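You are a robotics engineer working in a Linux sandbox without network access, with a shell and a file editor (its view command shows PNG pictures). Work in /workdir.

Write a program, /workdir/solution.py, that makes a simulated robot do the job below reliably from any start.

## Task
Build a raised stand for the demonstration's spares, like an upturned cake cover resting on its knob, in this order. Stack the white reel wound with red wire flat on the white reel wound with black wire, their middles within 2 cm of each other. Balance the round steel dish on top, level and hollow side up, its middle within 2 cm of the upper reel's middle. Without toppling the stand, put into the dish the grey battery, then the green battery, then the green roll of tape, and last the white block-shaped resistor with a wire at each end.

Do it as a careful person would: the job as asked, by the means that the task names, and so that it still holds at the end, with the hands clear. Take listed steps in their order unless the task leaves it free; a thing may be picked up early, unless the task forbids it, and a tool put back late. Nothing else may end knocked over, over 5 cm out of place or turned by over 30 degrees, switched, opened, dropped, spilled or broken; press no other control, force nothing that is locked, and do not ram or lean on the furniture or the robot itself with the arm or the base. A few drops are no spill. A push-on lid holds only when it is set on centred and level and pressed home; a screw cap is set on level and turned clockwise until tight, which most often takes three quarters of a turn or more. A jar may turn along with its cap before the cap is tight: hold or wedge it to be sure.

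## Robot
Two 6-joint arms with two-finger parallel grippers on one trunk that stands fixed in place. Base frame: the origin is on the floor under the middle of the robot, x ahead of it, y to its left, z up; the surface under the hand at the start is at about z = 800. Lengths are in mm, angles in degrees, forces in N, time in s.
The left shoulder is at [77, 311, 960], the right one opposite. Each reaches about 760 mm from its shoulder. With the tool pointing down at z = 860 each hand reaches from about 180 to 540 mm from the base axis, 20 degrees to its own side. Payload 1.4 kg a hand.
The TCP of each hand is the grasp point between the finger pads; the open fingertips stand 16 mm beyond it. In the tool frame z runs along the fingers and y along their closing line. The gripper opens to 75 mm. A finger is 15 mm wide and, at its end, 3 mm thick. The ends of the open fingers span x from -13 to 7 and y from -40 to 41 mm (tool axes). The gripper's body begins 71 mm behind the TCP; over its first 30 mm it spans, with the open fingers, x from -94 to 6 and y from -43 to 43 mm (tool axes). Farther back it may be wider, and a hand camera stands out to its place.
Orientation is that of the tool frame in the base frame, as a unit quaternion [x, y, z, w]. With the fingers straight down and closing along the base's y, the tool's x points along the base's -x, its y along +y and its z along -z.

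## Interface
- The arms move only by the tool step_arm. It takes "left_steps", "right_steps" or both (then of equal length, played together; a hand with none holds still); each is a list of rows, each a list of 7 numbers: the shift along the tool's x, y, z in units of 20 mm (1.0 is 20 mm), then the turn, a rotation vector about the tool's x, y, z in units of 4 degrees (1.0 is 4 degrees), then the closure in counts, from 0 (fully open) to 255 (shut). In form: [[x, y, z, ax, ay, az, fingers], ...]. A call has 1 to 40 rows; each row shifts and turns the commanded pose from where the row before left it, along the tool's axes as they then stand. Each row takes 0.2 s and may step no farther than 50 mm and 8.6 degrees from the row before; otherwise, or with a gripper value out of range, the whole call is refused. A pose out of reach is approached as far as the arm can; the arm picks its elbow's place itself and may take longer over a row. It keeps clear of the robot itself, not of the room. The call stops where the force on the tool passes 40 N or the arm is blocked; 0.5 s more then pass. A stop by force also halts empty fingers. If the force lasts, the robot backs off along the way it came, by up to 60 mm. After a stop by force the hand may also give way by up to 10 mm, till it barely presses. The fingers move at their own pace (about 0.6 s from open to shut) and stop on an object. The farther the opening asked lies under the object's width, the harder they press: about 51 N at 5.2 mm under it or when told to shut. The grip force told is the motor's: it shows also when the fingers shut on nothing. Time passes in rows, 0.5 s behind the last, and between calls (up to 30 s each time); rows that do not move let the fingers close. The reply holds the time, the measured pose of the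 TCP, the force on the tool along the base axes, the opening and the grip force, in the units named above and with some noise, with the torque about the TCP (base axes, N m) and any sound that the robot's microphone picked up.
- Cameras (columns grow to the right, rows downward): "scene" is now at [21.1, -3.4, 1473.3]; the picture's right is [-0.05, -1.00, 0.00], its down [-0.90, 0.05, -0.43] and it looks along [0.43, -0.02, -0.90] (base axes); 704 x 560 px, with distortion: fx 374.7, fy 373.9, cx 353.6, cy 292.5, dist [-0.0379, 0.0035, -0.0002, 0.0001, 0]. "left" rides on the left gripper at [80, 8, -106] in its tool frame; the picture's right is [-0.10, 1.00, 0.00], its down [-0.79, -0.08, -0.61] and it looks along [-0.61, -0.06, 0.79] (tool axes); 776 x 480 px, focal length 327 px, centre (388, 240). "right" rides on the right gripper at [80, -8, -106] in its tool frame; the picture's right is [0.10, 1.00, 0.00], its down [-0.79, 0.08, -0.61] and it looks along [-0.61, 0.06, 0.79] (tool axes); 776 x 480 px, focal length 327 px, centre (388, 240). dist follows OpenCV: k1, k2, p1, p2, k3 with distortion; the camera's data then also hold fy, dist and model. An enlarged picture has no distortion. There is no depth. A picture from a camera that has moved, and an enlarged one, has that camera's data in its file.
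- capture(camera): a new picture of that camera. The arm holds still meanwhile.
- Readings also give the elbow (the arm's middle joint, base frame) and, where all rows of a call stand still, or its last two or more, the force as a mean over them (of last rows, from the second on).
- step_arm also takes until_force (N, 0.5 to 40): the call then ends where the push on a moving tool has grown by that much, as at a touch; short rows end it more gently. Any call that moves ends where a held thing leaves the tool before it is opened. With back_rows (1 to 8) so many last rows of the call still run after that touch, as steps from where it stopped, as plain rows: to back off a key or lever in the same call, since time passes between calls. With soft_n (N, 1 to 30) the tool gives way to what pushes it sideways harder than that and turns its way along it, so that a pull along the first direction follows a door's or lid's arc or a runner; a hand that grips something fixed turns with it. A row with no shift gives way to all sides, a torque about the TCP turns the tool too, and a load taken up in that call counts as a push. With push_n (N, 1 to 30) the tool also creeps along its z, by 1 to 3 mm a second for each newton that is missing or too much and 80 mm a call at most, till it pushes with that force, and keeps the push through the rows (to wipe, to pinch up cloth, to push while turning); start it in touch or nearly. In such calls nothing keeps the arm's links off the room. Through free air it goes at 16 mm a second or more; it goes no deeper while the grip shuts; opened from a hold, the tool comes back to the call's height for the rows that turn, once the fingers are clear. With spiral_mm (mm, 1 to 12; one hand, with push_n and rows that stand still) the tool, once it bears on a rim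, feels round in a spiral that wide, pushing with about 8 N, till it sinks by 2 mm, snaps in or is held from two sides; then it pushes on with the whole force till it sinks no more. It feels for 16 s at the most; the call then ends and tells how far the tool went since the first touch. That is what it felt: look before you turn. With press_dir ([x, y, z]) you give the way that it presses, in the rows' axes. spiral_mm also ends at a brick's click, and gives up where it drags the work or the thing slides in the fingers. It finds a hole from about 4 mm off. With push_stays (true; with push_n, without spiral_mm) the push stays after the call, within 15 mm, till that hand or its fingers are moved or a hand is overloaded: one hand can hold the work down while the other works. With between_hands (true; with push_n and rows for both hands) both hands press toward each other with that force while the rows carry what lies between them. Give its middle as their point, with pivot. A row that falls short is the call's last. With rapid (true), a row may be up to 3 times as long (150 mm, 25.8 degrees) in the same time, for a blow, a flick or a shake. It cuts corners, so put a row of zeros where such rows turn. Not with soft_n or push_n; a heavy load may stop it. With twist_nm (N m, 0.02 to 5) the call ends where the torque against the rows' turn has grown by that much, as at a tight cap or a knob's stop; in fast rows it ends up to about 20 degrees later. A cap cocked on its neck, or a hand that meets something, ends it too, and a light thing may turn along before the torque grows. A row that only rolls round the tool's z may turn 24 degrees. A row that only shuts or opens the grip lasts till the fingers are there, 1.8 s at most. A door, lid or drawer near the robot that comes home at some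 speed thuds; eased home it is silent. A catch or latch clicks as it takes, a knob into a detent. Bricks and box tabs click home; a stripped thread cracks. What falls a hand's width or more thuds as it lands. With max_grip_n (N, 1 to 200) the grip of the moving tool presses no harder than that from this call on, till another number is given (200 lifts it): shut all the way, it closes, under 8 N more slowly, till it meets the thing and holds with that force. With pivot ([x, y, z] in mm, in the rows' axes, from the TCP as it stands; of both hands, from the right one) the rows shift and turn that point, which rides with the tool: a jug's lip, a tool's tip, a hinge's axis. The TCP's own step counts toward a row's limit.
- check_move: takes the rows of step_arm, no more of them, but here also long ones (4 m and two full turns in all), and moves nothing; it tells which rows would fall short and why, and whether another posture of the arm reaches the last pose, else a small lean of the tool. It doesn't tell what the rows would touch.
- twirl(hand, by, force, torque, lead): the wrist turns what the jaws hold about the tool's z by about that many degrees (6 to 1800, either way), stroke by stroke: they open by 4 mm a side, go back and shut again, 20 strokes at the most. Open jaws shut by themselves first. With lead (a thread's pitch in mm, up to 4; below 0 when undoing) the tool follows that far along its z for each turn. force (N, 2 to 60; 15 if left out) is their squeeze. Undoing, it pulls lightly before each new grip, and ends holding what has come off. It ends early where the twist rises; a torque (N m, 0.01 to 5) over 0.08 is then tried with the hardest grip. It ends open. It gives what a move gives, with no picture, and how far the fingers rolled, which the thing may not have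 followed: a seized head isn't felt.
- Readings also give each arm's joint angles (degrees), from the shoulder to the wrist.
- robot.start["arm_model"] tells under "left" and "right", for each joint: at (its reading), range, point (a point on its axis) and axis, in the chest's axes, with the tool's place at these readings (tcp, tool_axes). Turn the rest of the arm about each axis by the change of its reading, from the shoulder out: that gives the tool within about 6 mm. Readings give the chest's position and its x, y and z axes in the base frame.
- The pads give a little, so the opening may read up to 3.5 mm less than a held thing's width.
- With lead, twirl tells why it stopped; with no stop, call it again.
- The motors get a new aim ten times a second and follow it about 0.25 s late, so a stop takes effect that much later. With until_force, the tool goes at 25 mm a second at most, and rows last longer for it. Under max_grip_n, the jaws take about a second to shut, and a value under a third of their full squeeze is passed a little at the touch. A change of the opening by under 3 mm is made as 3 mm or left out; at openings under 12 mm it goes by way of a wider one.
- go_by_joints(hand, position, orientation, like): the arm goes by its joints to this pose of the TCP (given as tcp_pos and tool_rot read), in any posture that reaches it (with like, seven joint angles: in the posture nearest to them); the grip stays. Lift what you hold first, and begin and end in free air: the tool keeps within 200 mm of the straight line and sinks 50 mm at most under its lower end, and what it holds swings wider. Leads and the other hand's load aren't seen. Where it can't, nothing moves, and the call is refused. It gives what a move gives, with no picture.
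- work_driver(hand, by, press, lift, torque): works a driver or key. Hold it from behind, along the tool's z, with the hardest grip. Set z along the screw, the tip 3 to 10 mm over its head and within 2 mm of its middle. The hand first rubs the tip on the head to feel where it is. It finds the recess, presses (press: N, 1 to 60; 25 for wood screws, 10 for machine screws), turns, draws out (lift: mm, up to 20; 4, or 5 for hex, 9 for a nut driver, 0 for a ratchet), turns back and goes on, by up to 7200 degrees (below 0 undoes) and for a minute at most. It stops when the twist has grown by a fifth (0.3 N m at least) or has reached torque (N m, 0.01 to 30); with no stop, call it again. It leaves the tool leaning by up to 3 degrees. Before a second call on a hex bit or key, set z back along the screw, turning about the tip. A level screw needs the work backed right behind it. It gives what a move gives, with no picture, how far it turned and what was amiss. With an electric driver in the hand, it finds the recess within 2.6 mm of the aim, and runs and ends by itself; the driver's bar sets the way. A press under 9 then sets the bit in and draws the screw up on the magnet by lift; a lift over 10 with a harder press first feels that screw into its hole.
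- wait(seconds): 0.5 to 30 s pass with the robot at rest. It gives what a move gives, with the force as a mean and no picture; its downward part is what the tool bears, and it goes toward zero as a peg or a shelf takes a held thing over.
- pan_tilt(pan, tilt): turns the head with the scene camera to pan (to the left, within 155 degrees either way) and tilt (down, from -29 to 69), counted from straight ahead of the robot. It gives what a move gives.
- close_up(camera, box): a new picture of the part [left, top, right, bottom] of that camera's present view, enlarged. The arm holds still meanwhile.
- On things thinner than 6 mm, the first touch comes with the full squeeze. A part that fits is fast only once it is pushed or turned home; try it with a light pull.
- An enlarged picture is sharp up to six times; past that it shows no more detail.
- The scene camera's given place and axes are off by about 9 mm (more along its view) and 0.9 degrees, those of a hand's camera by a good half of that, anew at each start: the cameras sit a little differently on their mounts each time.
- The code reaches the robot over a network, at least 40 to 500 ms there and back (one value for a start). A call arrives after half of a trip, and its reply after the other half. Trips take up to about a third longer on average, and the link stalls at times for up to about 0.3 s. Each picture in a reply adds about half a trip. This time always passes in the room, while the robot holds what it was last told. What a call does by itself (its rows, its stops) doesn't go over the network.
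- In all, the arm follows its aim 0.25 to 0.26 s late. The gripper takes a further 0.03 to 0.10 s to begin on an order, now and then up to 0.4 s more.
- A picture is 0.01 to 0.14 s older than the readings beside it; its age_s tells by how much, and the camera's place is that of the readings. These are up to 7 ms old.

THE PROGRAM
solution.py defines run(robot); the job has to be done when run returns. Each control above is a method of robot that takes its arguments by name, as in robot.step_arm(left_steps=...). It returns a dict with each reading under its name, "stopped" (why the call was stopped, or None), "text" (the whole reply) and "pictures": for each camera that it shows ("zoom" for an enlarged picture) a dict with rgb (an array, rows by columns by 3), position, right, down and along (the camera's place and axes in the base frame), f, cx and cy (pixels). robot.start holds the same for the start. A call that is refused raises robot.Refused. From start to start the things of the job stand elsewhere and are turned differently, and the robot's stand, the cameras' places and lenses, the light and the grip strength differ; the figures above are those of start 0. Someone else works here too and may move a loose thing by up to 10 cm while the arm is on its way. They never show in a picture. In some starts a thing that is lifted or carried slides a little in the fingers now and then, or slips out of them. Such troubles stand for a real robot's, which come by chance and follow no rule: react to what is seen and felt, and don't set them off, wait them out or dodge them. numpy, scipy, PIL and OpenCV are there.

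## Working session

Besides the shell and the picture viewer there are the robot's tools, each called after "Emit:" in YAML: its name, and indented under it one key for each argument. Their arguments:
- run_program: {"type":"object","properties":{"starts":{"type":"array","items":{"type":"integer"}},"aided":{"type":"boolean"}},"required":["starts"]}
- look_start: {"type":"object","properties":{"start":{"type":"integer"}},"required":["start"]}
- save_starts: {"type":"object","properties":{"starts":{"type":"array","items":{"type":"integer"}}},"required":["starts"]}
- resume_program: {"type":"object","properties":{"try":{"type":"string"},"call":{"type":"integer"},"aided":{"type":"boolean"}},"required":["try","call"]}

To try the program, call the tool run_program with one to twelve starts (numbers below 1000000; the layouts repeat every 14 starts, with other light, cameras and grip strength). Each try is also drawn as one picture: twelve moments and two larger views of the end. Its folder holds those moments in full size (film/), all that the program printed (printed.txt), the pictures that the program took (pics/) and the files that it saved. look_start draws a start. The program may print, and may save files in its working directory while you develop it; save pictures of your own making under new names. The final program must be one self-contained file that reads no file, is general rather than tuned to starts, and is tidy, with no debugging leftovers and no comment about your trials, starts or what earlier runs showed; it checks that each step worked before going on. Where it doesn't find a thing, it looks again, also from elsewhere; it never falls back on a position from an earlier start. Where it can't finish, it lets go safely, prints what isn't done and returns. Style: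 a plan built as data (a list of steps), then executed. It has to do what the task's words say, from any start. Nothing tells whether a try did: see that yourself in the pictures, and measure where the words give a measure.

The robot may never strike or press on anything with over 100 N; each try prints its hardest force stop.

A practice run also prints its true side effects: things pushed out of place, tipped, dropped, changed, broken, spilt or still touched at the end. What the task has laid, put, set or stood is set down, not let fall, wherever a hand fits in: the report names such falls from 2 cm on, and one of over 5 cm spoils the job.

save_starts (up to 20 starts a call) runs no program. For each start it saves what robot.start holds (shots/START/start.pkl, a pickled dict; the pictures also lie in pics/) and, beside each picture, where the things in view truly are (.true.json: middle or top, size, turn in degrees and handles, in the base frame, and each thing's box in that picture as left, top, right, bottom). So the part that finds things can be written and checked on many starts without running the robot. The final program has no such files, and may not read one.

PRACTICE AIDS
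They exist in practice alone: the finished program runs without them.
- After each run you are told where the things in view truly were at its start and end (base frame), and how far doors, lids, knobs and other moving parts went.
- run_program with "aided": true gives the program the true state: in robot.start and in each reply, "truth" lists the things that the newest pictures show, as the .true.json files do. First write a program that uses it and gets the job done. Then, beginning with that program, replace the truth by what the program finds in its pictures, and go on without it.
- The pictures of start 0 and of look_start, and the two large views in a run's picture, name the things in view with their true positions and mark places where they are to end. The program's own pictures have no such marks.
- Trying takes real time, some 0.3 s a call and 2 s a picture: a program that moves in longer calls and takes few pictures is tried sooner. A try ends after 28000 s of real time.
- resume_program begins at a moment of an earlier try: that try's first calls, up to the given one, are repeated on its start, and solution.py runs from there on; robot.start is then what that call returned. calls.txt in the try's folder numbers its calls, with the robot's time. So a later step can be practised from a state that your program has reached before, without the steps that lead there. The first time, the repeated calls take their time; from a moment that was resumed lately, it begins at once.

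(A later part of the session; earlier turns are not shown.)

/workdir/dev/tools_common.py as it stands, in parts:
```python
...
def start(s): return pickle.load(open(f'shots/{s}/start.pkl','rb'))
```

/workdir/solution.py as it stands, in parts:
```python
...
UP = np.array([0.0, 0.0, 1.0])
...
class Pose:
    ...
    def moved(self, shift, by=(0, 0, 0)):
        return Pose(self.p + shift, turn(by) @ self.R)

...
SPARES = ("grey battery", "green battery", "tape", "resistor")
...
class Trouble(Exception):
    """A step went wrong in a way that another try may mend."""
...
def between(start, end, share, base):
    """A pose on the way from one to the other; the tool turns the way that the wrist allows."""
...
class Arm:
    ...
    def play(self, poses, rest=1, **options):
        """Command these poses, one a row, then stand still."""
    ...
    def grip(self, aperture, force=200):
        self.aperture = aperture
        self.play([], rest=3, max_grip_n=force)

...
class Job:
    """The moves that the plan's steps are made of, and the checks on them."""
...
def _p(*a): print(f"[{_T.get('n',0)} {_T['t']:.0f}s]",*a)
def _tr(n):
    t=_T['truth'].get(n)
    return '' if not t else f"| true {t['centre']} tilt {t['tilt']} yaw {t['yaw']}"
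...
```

```bash
cd /workdir && cat build && cat > dev/drop.py <<'E'


# ---- development: forced drops
_travel=Job.travel
def _dropping(s,arm,goal):
    if 'drops' not in _T:
        rng=np.random.default_rng(int(abs(s.robot.start['left_tcp_pos'][0]*10+s.robot.start['right_tcp_pos'][1]*100)))
        _T['drops']={str(n):float(rng.choice([0,0.25,0.5])) for n in rng.choice(['red reel','dish',*SPARES],3,replace=False)}
        _p('DROPS',_T['drops'])
    if arm.load and arm.load.name in _T['drops']:
        n=arm.load.name; f=_T['drops'].pop(n)
        if f:
            mid=between(arm.pose,goal,f,arm.chain.base); mid.p[2]=max(goal.p[2],mid.p[2]); _travel(s,arm,mid)
        _p('DROP',n,f,_tr(n))
        if n=='dish':
            arm.play([arm.command.moved(UP*k) for k in range(1,12)],rest=8,max_grip_n=1)
        arm.grip(min(75,arm.opening+8)); arm.grip(0)
        arm.command,arm.adrift=arm.reading,True
        raise Trouble('dropped')
    return _travel(s,arm,goal)
Job.travel=_dropping
E
./build && cat dev/drop.py >> solution.py
```

```text
#!/bin/bash
cd /workdir; cat src/*.py > solution.py; [ "$1" = final ] || cat dev/hook.py >> solution.py; python3 -m py_compile solution.py && wc -l solution.py
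1666 solution.py
```

Emit:
run_program:
  starts: [28,29,30,31,32,33]
  aided: true

```text
start 28: the program ran to its end; ended at 265 s after 233 calls; force stops 0; side effects: none; picture: runs/021_start28/film.png
truly, at the start (base frame, mm): red reel of hook-up wire middle [477.0, 265.0, 812.0], turned -150.0 degrees; black reel of hook-up wire middle [454.0, 7.0, 812.0], turned 18.0 degrees; steel parts dish middle [430.0, 130.0, 821.0], turned -90.0 degrees; green penlight cell middle [335.0, -314.0, 807.0], turned 136.0 degrees; insulating tape middle [507.0, -126.0, 809.0], turned -50.0 degrees; cement power resistor middle [359.0, -188.0, 804.0], turned -11.0 degrees; calculator clear key middle [591.0, -140.0, 816.0], slid to -0.0 (shut 0.0, open 2.0); calculator zero key middle [591.0, -163.0, 816.0], slid to -0.0 (shut 0.0, open 2.0); calculator equals key middle [591.0, -186.0, 816.0], slid to -0.0 (shut 0.0, open 2.0); calculator plus key middle [591.0, -209.0, 816.0], slid to -0.0 (shut 0.0, open 2.0); calculator one key middle [614.0, -140.0, 816.0], slid to -0.0 (shut 0.0, open 2.0); calculator two key middle [614.0, -163.0, 816.0], slid to -0.0 (shut 0.0, open 2.0); calculator three key middle [614.0, -186.0, 816.0], slid to -0.0 (shut 0.0, open 2.0); calculator minus key middle [614.0, -209.0, 816.0], slid to -0.0 (shut 0.0, open 2.0); calculator four key middle [636.0, -140.0, 816.0], slid to -0.0 (shut 0.0, open 2.0)
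truly, at the end (base frame, mm): red reel of hook-up wire middle [464.0, 132.0, 826.0], turned -159.0 degrees; black reel of hook-up wire middle [454.0, 7.0, 812.0], turned 18.0 degrees; steel parts dish middle [430.0, 130.0, 821.0], turned -90.0 degrees; grey penlight cell middle [545.0, -266.0, 807.0], turned -90.0 degrees; green penlight cell middle [335.0, -314.0, 807.0], turned 136.0 degrees; insulating tape middle [507.0, -126.0, 809.0], turned -50.0 degrees; cement power resistor middle [359.0, -188.0, 804.0], turned -11.0 degrees
truly, parts that move: calculator clear key slides from 0 (shut) to 2 (open) mm: -0 at the start, -0 to -0 on the way, -0 at the end; calculator zero key slides from 0 (shut) to 2 (open) mm: -0 at the start, -0 to -0 on the way, -0 at the end; calculator equals key slides from 0 (shut) to 2 (open) mm: -0 at the start, -0 to -0 on the way, -0 at the end; calculator plus key slides from 0 (shut) to 2 (open) mm: -0 at the start, -0 to -0 on the way, -0 at the end; calculator one key slides from 0 (shut) to 2 (open) mm: -0 at the start, -0 to -0 on the way, -0 at the end; calculator two key slides from 0 (shut) to 2 (open) mm: -0 at the start, -0 to -0 on the way, -0 at the end; calculator three key slides from 0 (shut) to 2 (open) mm: -0 at the start, -0 to -0 on the way, -0 at the end; calculator minus key slides from 0 (shut) to 2 (open) mm: -0 at the start, -0 to -0 on the way, -0 at the end
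                                                                                                                                                                                                                                                                                                                                                                                                                                                                                                                                                                                                                                                                                                                                                                                                                                                                                                                                                                                                                                                                                                                                                                                                                                                                                                                                                                                                                                                                                                                                                                                                                                                                                                                                                                                                                                                                                                                                                                                                                                                                                                                                                                                                                                                                                                                                                                                                                                                                                                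                                                                                                 
.

start 29: the program ran to its end; ended at 635 s after 479 calls; force stops 0; side effects: none; picture: runs/021_start29/film.png
truly, at the start (base frame, mm): red reel of hook-up wire middle [471.0, 292.0, 812.0], turned -160.0 degrees; black reel of hook-up wire middle [430.0, -30.0, 812.0], turned -90.0 degrees; steel parts dish middle [457.0, 108.0, 821.0], turned 84.0 degrees; grey penlight cell middle [494.0, -283.0, 807.0], turned 80.0 degrees; green penlight cell middle [399.0, -391.0, 807.0], turned 100.0 degrees; insulating tape middle [498.0, -115.0, 809.0], turned 77.0 degrees; cement power resistor middle [376.0, -92.0, 804.0], turned -96.0 degrees; calculator plus key middle [591.0, -210.0, 816.0], slid to -0.0 (shut 0.0, open 2.0); calculator equals key middle [591.0, -187.0, 816.0], slid to -0.0 (shut 0.0, open 2.0); calculator minus key middle [614.0, -210.0, 816.0], slid to -0.0 (shut 0.0, open 2.0); calculator zero key middle [591.0, -164.0, 816.0], slid to -0.0 (shut 0.0, open 2.0); calculator three key middle [614.0, -187.0, 816.0], slid to -0.0 (shut 0.0, open 2.0); calculator clear key middle [591.0, -141.0, 816.0], slid to -0.0 (shut 0.0, open 2.0); calculator times key middle [636.0, -210.0, 816.0], slid to -0.0 (shut 0.0, open 2.0); calculator two key middle [614.0, -164.0, 816.0], slid to -0.0 (shut 0.0, open 2.0); calculator six key middle [636.0, -187.0, 816.0], slid to -0.0 (shut 0.0, open 2.0)
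truly, at the end (base frame, mm): red reel of hook-up wire middle [438.0, -37.0, 836.0], turned 148.0 degrees; black reel of hook-up wire middle [431.0, -30.0, 812.0], turned -90.0 degrees; steel parts dish middle [439.0, -36.0, 869.0], turned 91.0 degrees; grey penlight cell middle [398.0, -13.0, 869.0], turned 63.0 degrees; green penlight cell middle [426.0, -25.0, 869.0], turned -115.0 degrees; insulating tape middle [466.0, -44.0, 871.0], turned -32.0 degrees; cement power resistor middle [422.0, -69.0, 866.0], turned 155.0 degrees
truly, parts that move: calculator plus key slides from 0 (shut) to 2 (open) mm: -0 at the start, -0 to -0 on the way, -0 at the end; calculator equals key slides from 0 (shut) to 2 (open) mm: -0 at the start, -0 to -0 on the way, -0 at the end; calculator minus key slides from 0 (shut) to 2 (open) mm: -0 at the start, -0 to -0 on the way, -0 at the end; calculator zero key slides from 0 (shut) to 2 (open) mm: -0 at the start, -0 to -0 on the way, -0 at the end; calculator three key slides from 0 (shut) to 2 (open) mm: -0 at the start, -0 to -0 on the way, -0 at the end; calculator clear key slides from 0 (shut) to 2 (open) mm: -0 at the start, -0 to -0 on the way, -0 at the end; calculator times key slides from 0 (shut) to 2 (open) mm: -0 at the start, -0 to -0 on the way, -0 at the end; calculator two key slides from 0 (shut) to 2 (open) mm: -0 at the start, -0 to -0 on the way, -0 at the end
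                                                                                                                                                                                                                                                                                                                                                                                                                                                                                                                                                                                                                                                                                                                                                                                                                                                                                                                                                                                                                                                                                                                                                                                                                                                                                                                                                                                                                                                                                                                                                                                                                                                                                                                                                                                                                                                                                                                                                                                                                                                                                                                                                                                                                                                                                                                                                                                                                                                                                                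                                                                                                 
.

start 30: the program ran to its end; ended at 348 s after 238 calls; force stops 0; side effects: none; picture: runs/021_start30/film.png
truly, at the start (base frame, mm): red reel of hook-up wire middle [416.0, 335.0, 812.0], turned 19.0 degrees; black reel of hook-up wire middle [398.0, -4.0, 812.0], turned 152.0 degrees; steel parts dish middle [415.0, 126.0, 821.0], turned -4.0 degrees; grey penlight cell middle [407.0, -316.0, 807.0], turned 118.0 degrees; green penlight cell middle [497.0, -321.0, 807.0], turned 104.0 degrees; insulating tape middle [463.0, -138.0, 809.0], turned -168.0 degrees; cement power resistor middle [333.0, -100.0, 804.0], turned 19.0 degrees; calculator clear key middle [591.0, -141.0, 816.0], slid to -0.0 (shut 0.0, open 2.0); calculator zero key middle [591.0, -164.0, 816.0], slid to -0.0 (shut 0.0, open 2.0); calculator equals key middle [591.0, -187.0, 816.0], slid to -0.0 (shut 0.0, open 2.0); calculator plus key middle [591.0, -210.0, 816.0], slid to -0.0 (shut 0.0, open 2.0); calculator one key middle [614.0, -141.0, 816.0], slid to -0.0 (shut 0.0, open 2.0); calculator two key middle [614.0, -164.0, 816.0], slid to -0.0 (shut 0.0, open 2.0); calculator three key middle [614.0, -187.0, 816.0], slid to -0.0 (shut 0.0, open 2.0); calculator minus key middle [614.0, -210.0, 816.0], slid to -0.0 (shut 0.0, open 2.0); red lead alligator clip middle [638.0, 123.0, 803.0], turned -104.0 degrees
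truly, at the end (base frame, mm): red reel of hook-up wire middle [415.0, 159.0, 826.0], turned -58.0 degrees; black reel of hook-up wire middle [398.0, -4.0, 812.0], turned 152.0 degrees; steel parts dish middle [415.0, 126.0, 821.0], turned -4.0 degrees; grey penlight cell middle [407.0, -316.0, 807.0], turned 118.0 degrees; green penlight cell middle [497.0, -321.0, 807.0], turned 104.0 degrees; insulating tape middle [463.0, -138.0, 809.0], turned -168.0 degrees; cement power resistor middle [333.0, -100.0, 804.0], turned 19.0 degrees
truly, parts that move: calculator clear key slides from 0 (shut) to 2 (open) mm: -0 at the start, -0 to -0 on the way, -0 at the end; calculator zero key slides from 0 (shut) to 2 (open) mm: -0 at the start, -0 to -0 on the way, -0 at the end; calculator equals key slides from 0 (shut) to 2 (open) mm: -0 at the start, -0 to -0 on the way, -0 at the end; calculator plus key slides from 0 (shut) to 2 (open) mm: -0 at the start, -0 to -0 on the way, -0 at the end; calculator one key slides from 0 (shut) to 2 (open) mm: -0 at the start, -0 to -0 on the way, -0 at the end; calculator two key slides from 0 (shut) to 2 (open) mm: -0 at the start, -0 to -0 on the way, -0 at the end; calculator three key slides from 0 (shut) to 2 (open) mm: -0 at the start, -0 to -0 on the way, -0 at the end; calculator minus key slides from 0 (shut) to 2 (open) mm: -0 at the start, -0 to -0 on the way, -0 at the end
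                                                                                                                                                                                                                                                                                                                                                                                                                                                                                                                                                                                                                                                                                                                                                                                                                                                                                                                                                                                                                                                                                                                                                                                                                                                                                                                                                                                                                                                                                                                                                                                                                                                                                                                                                                                                                                                                                                                                                                                                                                                                                                                                                                                                                                                                                                                                                                                                                                                                                                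                                                                                                 
.

start 31: the program ran to its end; ended at 505 s after 404 calls; force stops 0; side effects: power resistor was dropped, not set down; cement power resistor was let fall 11 cm into its place; picture: runs/021_start31/film.png
truly, at the start (base frame, mm): red reel of hook-up wire middle [431.0, 399.0, 812.0], turned 19.0 degrees; black reel of hook-up wire middle [438.0, 35.0, 812.0], turned 168.0 degrees; steel parts dish middle [437.0, 162.0, 821.0], turned -93.0 degrees; grey penlight cell middle [533.0, -286.0, 807.0], turned 54.0 degrees; green penlight cell middle [328.0, -122.0, 807.0], turned 129.0 degrees; insulating tape middle [545.0, -5.0, 809.0], turned 46.0 degrees; cement power resistor middle [399.0, -87.0, 804.0], turned -133.0 degrees; calculator plus key middle [591.0, -160.0, 816.0], slid to -0.0 (shut 0.0, open 2.0); calculator equals key middle [591.0, -137.0, 816.0], slid to -0.0 (shut 0.0, open 2.0); calculator minus key middle [614.0, -160.0, 816.0], slid to -0.0 (shut 0.0, open 2.0); black meter lead plug middle [656.0, -337.0, 840.0], turned -90.0 degrees; red meter lead plug middle [656.0, -363.0, 840.0], turned -90.0 degrees; calculator zero key middle [591.0, -114.0, 816.0], slid to -0.0 (shut 0.0, open 2.0); calculator three key middle [614.0, -137.0, 816.0], slid to -0.0 (shut 0.0, open 2.0); calculator times key middle [636.0, -160.0, 816.0], slid to -0.0 (shut 0.0, open 2.0); calculator clear key middle [591.0, -91.0, 816.0], slid to -0.0 (shut 0.0, open 2.0)
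truly, at the end (base frame, mm): steel parts dish middle [441.0, 33.0, 869.0], turned -92.0 degrees; grey penlight cell middle [396.0, 52.0, 869.0], turned 71.0 degrees; green penlight cell middle [424.0, 46.0, 869.0], turned 71.0 degrees; insulating tape middle [467.0, 28.0, 871.0], turned 74.0 degrees; cement power resistor middle [415.0, -58.0, 805.0], turned 15.0 degrees
truly, parts that move: calculator plus key slides from 0 (shut) to 2 (open) mm: -0 at the start, -0 to -0 on the way, -0 at the end; calculator equals key slides from 0 (shut) to 2 (open) mm: -0 at the start, -0 to -0 on the way, -0 at the end; calculator minus key slides from 0 (shut) to 2 (open) mm: -0 at the start, -0 to -0 on the way, -0 at the end; calculator zero key slides from 0 (shut) to 2 (open) mm: -0 at the start, -0 to -0 on the way, -0 at the end; calculator three key slides from 0 (shut) to 2 (open) mm: -0 at the start, -0 to -0 on the way, -0 at the end; calculator times key slides from 0 (shut) to 2 (open) mm: -0 at the start, -0 to -0 on the way, -0 at the end; calculator clear key slides from 0 (shut) to 2 (open) mm: -0 at the start, -0 to -0 on the way, -0 at the end; pen click button slides from 0 (shut) to 6 (open) mm: -0 at the start, -0 to -0 on the way, -0 at the end
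                                                                                                                                                                                                                                                                                                                                                                                                                                                                                                                                                                                                                                                                                                                                                                                                                                                                                                                                                                                                                                                                                                                                                                                                                                                                                                                                                                                                                                                                                                                                                                                                                                                                                                                                                                                                                                                                                                                                                                                                                                                                                                                                                                                                                                                                                                                                                                                                                                                                                                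                                                                                                 
.

start 32: the program ran to its end; ended at 472 s after 424 calls; force stops 0; side effects: none; picture: runs/021_start32/film.png
truly, at the start (base frame, mm): red reel of hook-up wire middle [431.0, 256.0, 812.0], turned -31.0 degrees; black reel of hook-up wire middle [406.0, -73.0, 812.0], turned -128.0 degrees; steel parts dish middle [408.0, 111.0, 821.0], turned -90.0 degrees; grey penlight cell middle [421.0, -146.0, 807.0], turned -165.0 degrees; green penlight cell middle [380.0, -364.0, 807.0], turned -95.0 degrees; insulating tape middle [529.0, -185.0, 809.0], turned 0.0 degrees; cement power resistor middle [339.0, -248.0, 804.0], turned -39.0 degrees; calculator clear key middle [591.0, -141.0, 816.0], slid to -0.0 (shut 0.0, open 2.0); calculator zero key middle [591.0, -164.0, 816.0], slid to -0.0 (shut 0.0, open 2.0); calculator equals key middle [591.0, -187.0, 816.0], slid to -0.0 (shut 0.0, open 2.0); calculator plus key middle [591.0, -210.0, 816.0], slid to -0.0 (shut 0.0, open 2.0); red supply lead middle [661.0, 338.0, 814.0]; calculator one key middle [614.0, -141.0, 816.0], slid to -0.0 (shut 0.0, open 2.0); calculator two key middle [614.0, -164.0, 816.0], slid to -0.0 (shut 0.0, open 2.0); calculator three key middle [614.0, -187.0, 816.0], slid to -0.0 (shut 0.0, open 2.0); calculator minus key middle [614.0, -210.0, 816.0], slid to -0.0 (shut 0.0, open 2.0)
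truly, at the end (base frame, mm): red reel of hook-up wire middle [410.0, -77.0, 836.0], turned -46.0 degrees; black reel of hook-up wire middle [406.0, -73.0, 812.0], turned -128.0 degrees; steel parts dish middle [412.0, -77.0, 869.0], turned -90.0 degrees; grey penlight cell middle [418.0, -116.0, 869.0], turned -176.0 degrees; green penlight cell middle [421.0, -93.0, 869.0], turned 4.0 degrees; insulating tape middle [418.0, -52.0, 871.0], turned 48.0 degrees; cement power resistor middle [379.0, -81.0, 866.0], turned 94.0 degrees
truly, parts that move: calculator clear key slides from 0 (shut) to 2 (open) mm: -0 at the start, -0 to -0 on the way, -0 at the end; calculator zero key slides from 0 (shut) to 2 (open) mm: -0 at the start, -0 to -0 on the way, -0 at the end; calculator equals key slides from 0 (shut) to 2 (open) mm: -0 at the start, -0 to -0 on the way, -0 at the end; calculator plus key slides from 0 (shut) to 2 (open) mm: -0 at the start, -0 to -0 on the way, -0 at the end; calculator one key slides from 0 (shut) to 2 (open) mm: -0 at the start, -0 to -0 on the way, -0 at the end; calculator two key slides from 0 (shut) to 2 (open) mm: -0 at the start, -0 to -0 on the way, -0 at the end; calculator three key slides from 0 (shut) to 2 (open) mm: -0 at the start, -0 to -0 on the way, -0 at the end; calculator minus key slides from 0 (shut) to 2 (open) mm: -0 at the start, -0 to -0 on the way, -0 at the end
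                                                                                                                                                                                                                                                                                                                                                                                                                                                                                                                                                                                                                                                                                                                                                                                                                                                                                                                                                                                                                                                                                                                                                                                                                                                                                                                                                                                                                                                                                                                                                                                                                                                                                                                                                                                                                                                                                                                                                                                                                                                                                                                                                                                                                                                                                                                                                                                                                                                                                                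                                                                                                 
.

start 33: the program ran to its end; ended at 436 s after 288 calls; force stops 0; side effects: none; picture: runs/021_start33/film.png
truly, at the start (base frame, mm): red reel of hook-up wire middle [412.0, 273.0, 812.0], turned 156.0 degrees; black reel of hook-up wire middle [406.0, -65.0, 812.0], turned -134.0 degrees; steel parts dish middle [420.0, 118.0, 821.0], turned -91.0 degrees; grey penlight cell middle [357.0, -271.0, 807.0], turned 27.0 degrees; green penlight cell middle [299.0, -341.0, 807.0], turned -83.0 degrees; insulating tape middle [448.0, -178.0, 809.0], turned -120.0 degrees; cement power resistor middle [335.0, -180.0, 804.0], turned -115.0 degrees; calculator clear key middle [541.0, -141.0, 816.0], slid to -0.0 (shut 0.0, open 2.0); calculator zero key middle [541.0, -164.0, 816.0], slid to -0.0 (shut 0.0, open 2.0); calculator equals key middle [541.0, -187.0, 816.0], slid to -0.0 (shut 0.0, open 2.0); red supply lead middle [611.0, 338.0, 814.0]; calculator plus key middle [541.0, -210.0, 816.0], slid to -0.0 (shut 0.0, open 2.0); calculator one key middle [564.0, -141.0, 816.0], slid to -0.0 (shut 0.0, open 2.0); calculator two key middle [564.0, -164.0, 816.0], slid to -0.0 (shut 0.0, open 2.0); calculator three key middle [564.0, -187.0, 816.0], slid to -0.0 (shut 0.0, open 2.0); calculator minus key middle [564.0, -210.0, 816.0], slid to -0.0 (shut 0.0, open 2.0)
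truly, at the end (base frame, mm): red reel of hook-up wire middle [408.0, -65.0, 846.0], turned 150.0 degrees; black reel of hook-up wire middle [406.0, -66.0, 812.0], turned -135.0 degrees; steel parts dish middle [409.0, 31.0, 821.0], turned -82.0 degrees; grey penlight cell middle [357.0, -271.0, 807.0], turned 27.0 degrees; green penlight cell middle [299.0, -341.0, 807.0], turned -83.0 degrees; insulating tape middle [465.0, -198.0, 809.0], turned -99.0 degrees; cement power resistor middle [335.0, -180.0, 804.0], turned -115.0 degrees; red meter lead middle [620.0, -592.0, 806.0]; red meter lead plug middle [606.0, -413.0, 840.0], turned -90.0 degrees; black meter lead middle [626.0, -594.0, 806.0]
truly, parts that move: calculator clear key slides from 0 (shut) to 2 (open) mm: -0 at the start, -0 to -0 on the way, -0 at the end; calculator zero key slides from 0 (shut) to 2 (open) mm: -0 at the start, -0 to -0 on the way, -0 at the end; calculator equals key slides from 0 (shut) to 2 (open) mm: -0 at the start, -0 to -0 on the way, -0 at the end; calculator plus key slides from 0 (shut) to 2 (open) mm: -0 at the start, -0 to -0 on the way, -0 at the end; calculator one key slides from 0 (shut) to 2 (open) mm: -0 at the start, -0 to -0 on the way, -0 at the end; calculator two key slides from 0 (shut) to 2 (open) mm: -0 at the start, -0 to -0 on the way, -0 at the end; calculator three key slides from 0 (shut) to 2 (open) mm: -0 at the start, -0 to -0 on the way, -0 at the end; calculator minus key slides from 0 (shut) to 2 (open) mm: -0 at the start, -0 to -0 on the way, -0 at the end
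                                                                                                                                                                                                                                                                                                                                                                                                                                                                                                                                                                                                                                                                                                                                                                                                                                                                                                                                                                                                                                                                                                                                                                                                                                                                                                                                                                                                                                                                                                                                                                                                                                                                                                                                                                                                                                                                                                                                                                                                                                                                                                                                                                                                                                                                                                                                                                                                                                                                                                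                                                                                                 
.
```

```bash
cd /workdir && for d in runs/021_*; do echo "== $d"; grep -E "DROP|Trying|SOUND|STOP|MISSING|Traceback|Error|Not done|is built" $d/printed.txt | cut -c1-170 | head -24; done
```

```text
== runs/021_start28
[16 10s] DROPS {'red reel': 0.5, 'tape': 0.5, 'dish': 0.0}
[31 42s] DROP red reel 0.5 | true [463.0, 132.0, 877.0] tilt 1 yaw -159.0
Trying to put the red reel on the black reel: dropped
[46 51s]   MISSING {'red reel'}
Trying to put the red reel on the black reel: the red reel is nowhere to be seen
[85 95s]   MISSING {'red reel'}
Trying to put the red reel on the black reel: the red reel is nowhere to be seen
[122 137s]   MISSING {'red reel'}
Trying to put the red reel on the black reel: the red reel is nowhere to be seen
[159 179s]   MISSING {'red reel'}
Trying to put the red reel on the black reel: the red reel is nowhere to be seen
[196 221s]   MISSING {'red reel'}
Trying to put the red reel on the black reel: the red reel is nowhere to be seen
[233 263s]   MISSING {'red reel'}
Not done: put the red reel on the black reel; put the dish on the red reel; put the grey battery into the dish; put the green battery into the dish; put the tape into the
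== runs/021_start29
[16 11s] DROPS {'tape': 0.25, 'dish': 0.25, 'green battery': 0.5}
Trying to put the red reel on the black reel: the red reel isn't where it was
[95 125s] DROP tape 0.25 | true [494.0, -130.0, 841.0] tilt 2 yaw 71.0
Trying to move the tape clear of the stand: dropped
[168 218s] DROP dish 0.25 | true [438.0, 86.0, 892.0] tilt 5 yaw 77.0
[169 224s] STOPPED stopped in row 19 (left hand): the held thing left the tool; the commanded pose is now the measured one
Trying to put the dish on the red reel: the left arm stopped: stopped in row 19 (left hand): the held thing left the tool; the commanded pose is now the measured one
[298 394s] DROP green battery 0.5 | true [413.0, -210.0, 936.0] tilt 2 yaw 172.0
[299 396s] SOUND heard: thud
Trying to put the green battery into the dish: dropped
[323 427s] STOPPED stopped in row 6 (right hand): the held thing left the tool; the commanded pose is now the measured one
Trying to put the green battery into the dish: the right arm stopped: stopped in row 6 (right hand): the held thing left the tool; the commanded pose is now the measured 
[346 456s] STOPPED stopped in row 6 (right hand): the held thing left the tool; the commanded pose is now the measured one
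Trying to put the green battery into the dish: the right arm stopped: stopped in row 6 (right hand): the held thing left the tool; the commanded pose is now the measured 
The stand is built and the spares are in the dish.
== runs/021_start30
[16 11s] DROPS {'grey battery': 0.0, 'red reel': 0.5, 'green battery': 0.5}
[36 60s] DROP red reel 0.5 | true [414.0, 160.0, 877.0] tilt 2 yaw -57.0
Trying to put the red reel on the black reel: dropped
[51 71s]   MISSING {'red reel'}
Trying to put the red reel on the black reel: the red reel is nowhere to be seen
[90 128s]   MISSING {'red reel'}
Trying to put the red reel on the black reel: the red reel is nowhere to be seen
[127 181s]   MISSING {'red reel'}
Trying to put the red reel on the black reel: the red reel is nowhere to be seen
[164 235s]   MISSING {'red reel'}
Trying to put the red reel on the black reel: the red reel is nowhere to be seen
[201 288s]   MISSING {'red reel'}
Trying to put the red reel on the black reel: the red reel is nowhere to be seen
[238 342s]   MISSING {'red reel'}
Not done: put the red reel on the black reel; put the dish on the red reel; put the grey battery into the dish; put the green battery into the dish; put the tape into the
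== runs/021_start31
[16 10s] DROPS {'grey battery': 0.0, 'resistor': 0.5, 'dish': 0.25}
[118 157s] DROP dish 0.25 | true [426.0, 141.0, 895.0] tilt 4 yaw -100.0
[119 161s] STOPPED stopped in row 12 (left hand): the held thing left the tool; the commanded pose is now the measured one
Trying to put the dish on the red reel: the left arm stopped: stopped in row 12 (left hand): the held thing left the tool; the commanded pose is now the measured one
[190 240s] DROP grey battery 0.0 | true [530.0, -285.0, 826.0] tilt 2 yaw 53.0
Trying to put the grey battery into the dish: dropped
[362 471s] DROP resistor 0.5 | true [410.0, -46.0, 932.0] tilt 1 yaw -166.0
Trying to put the resistor into the dish: dropped
Trying to put the resistor into the dish: no hand can get at the resistor
Trying to put the resistor into the dish: no hand can get at the resistor
Trying to put the resistor into the dish: no hand can get at the resistor
Trying to put the resistor into the dish: no hand can get at the resistor
Trying to put the resistor into the dish: no hand can get at the resistor
Not done: put the resistor into the dish
== runs/021_start32
[16 10s] DROPS {'green battery': 0.25, 'red reel': 0.0, 'grey battery': 0.0}
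Trying to put the red reel on the black reel: the red reel isn't where it was
[52 56s] DROP red reel 0.0 | true [489.0, 253.0, 832.0] tilt 1 yaw -31.0
Trying to put the red reel on the black reel: dropped
[128 147s] DROP grey battery 0.0 | true [416.0, -149.0, 829.0] tilt 2 yaw -164.0
Trying to move the grey battery clear of the stand: dropped
[296 322s] DROP green battery 0.25 | true [382.0, -304.0, 928.0] tilt 0 yaw -71.0
[297 324s] SOUND heard: thud
Trying to put the green battery into the dish: dropped
The stand is built and the spares are in the dish.
== runs/021_start33
[16 11s] DROPS {'dish': 0.25, 'tape': 0.25, 'resistor': 0.25}
[83 134s] DROP dish 0.25 | true [402.0, 58.0, 885.0] tilt 5 yaw -84.0
Trying to put the dish on the red reel: dropped
[140 213s]   MISSING {'red reel'}
Trying to put the red reel on the black reel: the red reel is nowhere to be seen
[177 268s]   MISSING {'red reel'}
Trying to put the red reel on the black reel: the red reel is nowhere to be seen
[214 321s]   MISSING {'red reel'}
Trying to put the red reel on the black reel: the red reel is nowhere to be seen
[251 376s]   MISSING {'red reel'}
Trying to put the red reel on the black reel: the red reel is nowhere to be seen
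[288 430s]   MISSING {'red reel'}
Not done: put the red reel on the black reel; put the dish on the red reel; put the grey battery into the dish; put the green battery into the dish; put the tape into the
```

```bash
cd /workdir && sed -n '/DROP green/,/SURVEY.*xxx/p' runs/021_start29/printed.txt | cut -c1-230 | head -50; echo; sed -n '/DROP dish/,/MISSING/p' runs/021_start33/printed.txt | cut -c1-230 | head -50
```

```text
[298 394s] DROP green battery 0.5 | true [413.0, -210.0, 936.0] tilt 2 yaw 172.0
[299 396s] SOUND heard: thud
[299 396s]   grip right (21.0,) 20.8 moved [-0.1  1.3 -0. ] | true [434.0, -209.0, 807.0] tilt 5 yaw 175.0
[300 398s]   grip right (0,) 0.0 moved [0.  0.6 0.4] | true [434.0, -209.0, 807.0] tilt 5 yaw 175.0
Trying to put the green battery into the dish: dropped
[312 403s] SURVEY 2.9s
[312 403s]   map green battery [ 422.4 -215.   807. ] yaw -5 tilt 0.0 | true [434.0, -209.0, 807.0] tilt 5 yaw 175.0
[312 403s] CHOOSE ('green battery', 'dish') ('right', 'yaw -5 lean 22 side 0', 'room 31') 0.3s
[314 413s]   sight right green battery fix [-2.5  1.3  3.3  1.1  0.8 -0.8] [resis:1.0 green:1.0 dish:0.8 tape:1.0]
[317 418s]   sight right green battery fix [ 0.1 -0.3 -0.5 -0.1  0.1 -0. ] [resis:1.0 green:0.9 tape:1.0]
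[320 421s]   sight right green battery fix [ 0.1 -0.5 -0.   0.  -0.  -0.1] [resis:1.0 green:0.8 tape:1.0]
[322 425s]   grip right (0,) 13.0 moved [ 0.1 -1.  -0.4] | true [434.0, -210.0, 807.0] tilt 5 yaw 176.0
[323 427s] STOPPED stopped in row 6 (right hand): the held thing left the tool; the commanded pose is now the measured one
Trying to put the green battery into the dish: the right arm stopped: stopped in row 6 (right hand): the held thing left the tool; the commanded pose is now the measured one
[334 433s] SURVEY 1.0s
[334 433s]   map green battery [ 421.1 -206.4  807. ] yaw -5 tilt 0.0 | true [433.0, -201.0, 807.0] tilt 92 yaw 176.0
[334 433s] CHOOSE ('green battery', 'dish') ('right', 'yaw -5 lean 22 side -0', 'room 26') 0.2s
[336 441s]   sight right green battery fix [-0.5  0.9  0.3 -0.   0.1  0.1] [resis:1.0 green:0.9 dish:0.8 tape:1.0]
[339 445s]   sight right green battery fix [-0.   0.3 -0.3 -0.  -0.   0.1] [resis:1.0 green:0.9 tape:1.0]
[342 449s]   sight right green battery fix [-0.1  0.3 -0.4  0.   0.   0.1] [resis:1.0 green:0.8 tape:1.0]
[345 453s]   grip right (0,) 13.0 moved [-0.  -1.5 -0.2] | true [433.0, -202.0, 807.0] tilt 91 yaw 176.0
[346 456s] STOPPED stopped in row 6 (right hand): the held thing left the tool; the commanded pose is now the measured one
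Trying to put the green battery into the dish: the right arm stopped: stopped in row 6 (right hand): the held thing left the tool; the commanded pose is now the measured one
[357 462s] SURVEY 0.9s
[357 462s]   map green battery [ 418.  -197.4  807. ] yaw -3 tilt 0.0 | true [430.0, -192.0, 807.0] tilt 179 yaw 178.0
[357 462s] CHOOSE ('green battery', 'dish') ('right', 'yaw -3 lean 22 side -0', 'room 19') 0.2s
[359 470s]   sight right green battery fix [ 0.  -0.3  0.7  0.  -0.1 -0.1] [resis:1.0 green:0.9 dish:0.8 tape:1.0]
[362 474s]   sight right green battery fix [-0.   0.1 -0.5 -0.   0.1 -0. ] [resis:1.0 green:0.9 tape:1.0]
[365 477s]   sight right green battery fix [-0.1  0.2 -0.4 -0.1  0.1  0.1] [resis:1.0 green:0.8 tape:1.0]
[367 481s]   grip right (0,) 13.0 moved [ 0.3 -0.3  0. ] | true [430.0, -192.0, 807.0] tilt 178 yaw 179.0
[369 483s]   sight right None fix [-0.2  0.3 -0.1  0.1  0.1  0. ] [resis:1.0 tape:1.0] load 0.93 d[0.2 0.  0.5 0.  0.  0. ] at [ 414.5 -198.7  829.1] tilt 1.5 | true [426.0, -193.0, 830.0] tilt 177 yaw 179.0
[369 483s] LEAVE green battery dish [-12.4  13.5  21. ] yaw 65 lean 22 side 10 wall 33 room -0
[371 489s]   sight right dish fix [-1.2 -2.  -4.3 -0.5 -0.7  0.2] [dish:1.0] load 0.90 d[-1.4  0.   0.6  0.   0.   0. ] at [423.8 -37.5 931.3] tilt 8.9 | true [435.0, -34.0, 933.0] tilt 172 yaw -116.0 RELERR [-0.5  2.3 -1.7]
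[374 492s]   sight right dish fix [ 0.1  0.2 -0.4 -0.   0.1 -0. ] [dish:0.9] load 0.92 d[ 1.2  0.  -1.   0.   0.   0. ] at [420.9 -31.3 908.1] tilt 10.2 | true [433.0, -26.0, 909.0] tilt 171 yaw -114.0 RELERR [-1.2  0.8 -0.9]
[380 499s]   sight right dish fix [ 0.1  0.4 -0.7  0.2  0.3 -0.1] [dish:0.9] load 0.91 d[-0.7  0.   0.8  0.   0.   0. ] at [418.9 -27.5 888.5] tilt 10.6 | true [430.0, -23.0, 890.0] tilt 171 yaw -115.0 RELERR [ 0.5  1.9 -1.5]
[383 502s]   sight right dish fix [ 0.3 -0.1  0.2  0.1  0.  -0.1] [dish:0.9] load 0.89 d[-0.7  0.   0.8  0.   0.   0. ] at [417.2 -28.5 878.9] tilt 10.2 | true [429.0, -25.0, 881.0] tilt 172 yaw -115.0 RELERR [ 0.3  2.5 -2.1]
[386 506s]   grip right (20,) 20.0 moved [ 0.1 -0.2  0. ] | true [426.0, -25.0, 869.0] tilt 170 yaw -115.0
[397 518s] SURVEY 0.8s
[397 518s]   map green battery [414.8 -30.4 869. ] yaw 65 tilt 0.0 | true [426.0, -25.0, 869.0] tilt 171 yaw -115.0
[397 518s]   map grey battery [386.7 -19.5 869. ] yaw 63 tilt 0.0 | true [398.0, -13.0, 869.0] tilt 65 yaw 63.0
[397 518s] CHOOSE ('tape', 'dish') ('right', 'yaw 111 lean 34 side 0', 'room 13') 0.4s
[400 532s]   sight right tape fix [ 1.5 -2.2  0.7  0.5 -0.4 -0.1] [tape:1.0 resis:0.9]
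[404 536s]   sight right tape fix [ 0.9  0.2 -0.4  0.2 -0.2 -0.1] [tape:1.0 resis:1.0]
[407 540s]   sight right tape fix [ 0.3 -0.6 -0.1  0.   0.   0. ] [tape:1.0 resis:0.9]
[410 544s]   grip right (0,) 60.8 moved [ 0.1 -0.2 -1.1] | true [497.0, -134.0, 810.0] tilt 0 yaw 76.0
[412 546s]   sight right None fix [ 0.6  0.1 -0.6 -0.  -0.2 -0.1] [resis:1.0] load 1.00 d[-0.8 -0.1 -1.2 -0.  -0.3  0.2] at [ 481.3 -140.2  828.6] tilt 1.3 | true [493.0, -135.0, 828.0] tilt 1 yaw 76.0
[412 546s] LEAVE tape dish [25.4 -6.3 23.5] yaw 3 lean 34 side -0 wall 12 room 6
[414 555s]   sight right dish fix [-3.7  4.9  2.1 -0.7  0.7  0.7] [dish:0.9] load 0.99 d[-0.3  0.1  0.4 -0.  -0.  -0.1] at [449.1 -43.7 939.5] tilt 1.2 | true [460.0, -37.0, 941.0] tilt 1 yaw -31.0 RELERR [-0.3 -0.2 -1.5]
[420 562s]   settle  [-4.5  5.  29.2] -> [-1.  -0.5 -2.4 -0.4  0.1 -0.1] lead [1.9 0.2 9.8]
[421 562s]   sight right dish fix [-0.   0.5 -0.5 -0.2  0.1  0.1] [dish:0.9] load 0.99 d[ 0.2 -0.  -0.3 -0.  -0.   0.1] at [452.4 -49.  907.7] tilt 0.7 | true [463.0, -42.0, 908.0] tilt 1 yaw -32.0 RELERR [ 0.1  0.1 -0.3]

[83 134s] DROP dish 0.25 | true [402.0, 58.0, 885.0] tilt 5 yaw -84.0
[85 141s]   grip right (20.9,) 21.3 moved [1.3 3.2 8.1] | true [409.0, 31.0, 821.0] tilt 0 yaw -82.0
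[86 143s]   grip right (0,) 0.0 moved [0.2 0.4 0.2] | true [409.0, 31.0, 821.0] tilt 0 yaw -82.0
Trying to put the dish on the red reel: dropped
[102 152s] SURVEY 1.4s
[102 152s]   map dish [403.6  35.8 821. ] yaw 0 tilt 0.0 | true [409.0, 31.0, 821.0] tilt 0 yaw -82.0
[102 152s]   map red reel [ 377.7 -167.1  812. ] yaw 0 tilt 0.0 | true [384.0, -173.0, 812.0] tilt 0 yaw 76.0
[102 152s]   map black reel [400.3 -61.  812. ] yaw 0 tilt 0.0 | true [406.0, -66.0, 812.0] tilt 0 yaw -135.0
[102 152s]   map tape [ 458.6 -192.7  809.5] yaw 0 tilt 0.0 | true [465.0, -198.0, 809.0] tilt 0 yaw -99.0
[102 152s] CHOOSE ('red reel', 'black reel') ('right', 'yaw 8 lean 22 side -0', 'room 19') 0.6s
[104 165s]   sight right red reel fix [0.5 4.1 7.8 0.3 0.3 0.4] [resis:1.0 grey :1.0 red r:0.9 black:0.9 tape:1.0 dish:0.9]
[108 171s]   sight right red reel fix [-0.3  0.7 -0.6 -0.1 -0.1  0.2] [resis:1.0 grey :0.8 red r:1.0 black:0.8 tape:0.9 dish:1.0]
[113 177s]   sight right red reel fix [ 0.5 -0.5 -0.5 -0.1  0.2 -0.2] [resis:1.0 grey :0.7 red r:0.8 black:0.7 tape:0.8 dish:1.0]
[116 183s]   grip right (0,) 52.6 moved [-0.4 -0.1 -0.4] | true [384.0, -174.0, 812.0] tilt 0 yaw 75.0
[118 185s]   sight right None fix [-0.7  0.4  0.1  0.1 -0.   0.1] [resis:1.0 grey :0.9 black:0.7 tape:1.0 dish:1.0] load 0.86 d[-0.2 -0.1 -0.8  0.1 -1.1  0.1] at [ 371.2 -170.1  836.4] tilt 0.4 | true [379.0, -176.0, 836.0] tilt 1
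[118 185s] LEAVE red reel black reel [ 0.  0. 36.] yaw 80 lean 21 side 0 
[120 192s]   sight right black reel fix [ 3.  -2.6 -1.9 -0.4 -0.1 -0.6] [black:0.8 dish:1.0] load 0.86 d[ 0.4  0.1 -0.4 -0.1  0.2 -0. ] at [404.6 -65.7 875.8] tilt 0.8 | true [411.0, -68.0, 875.0] tilt 1 yaw 147.0 RELERR [-0.7 -2.
[123 195s]   sight right black reel fix [ 0.1 -0.2 -0.4 -0.   0.1  0. ] [black:0.7 dish:1.0] load 0.79 d[-1.1 -0.2 -0.4  0.2 -1.8  0. ] at [401.  -60.4 855.5] tilt 1.8 | true [408.0, -64.0, 854.0] tilt 1 yaw 148.0 RELERR [-0.6 -1.
[125 199s]   settle TOUCH [ 1.3  0.  12.8] -> [ 1.5  0.5 12.8  1.8 -0.5 -0. ] lead [-2.5  1.4 -4.4]
[126 201s]   grip right (72,) 71.6 moved [-0.2 -0.1 -0.3] | true [408.0, -65.0, 846.0] tilt 23 yaw 150.0
[140 213s] SURVEY 1.1s
[140 213s]   MISSING {'red reel'}
```

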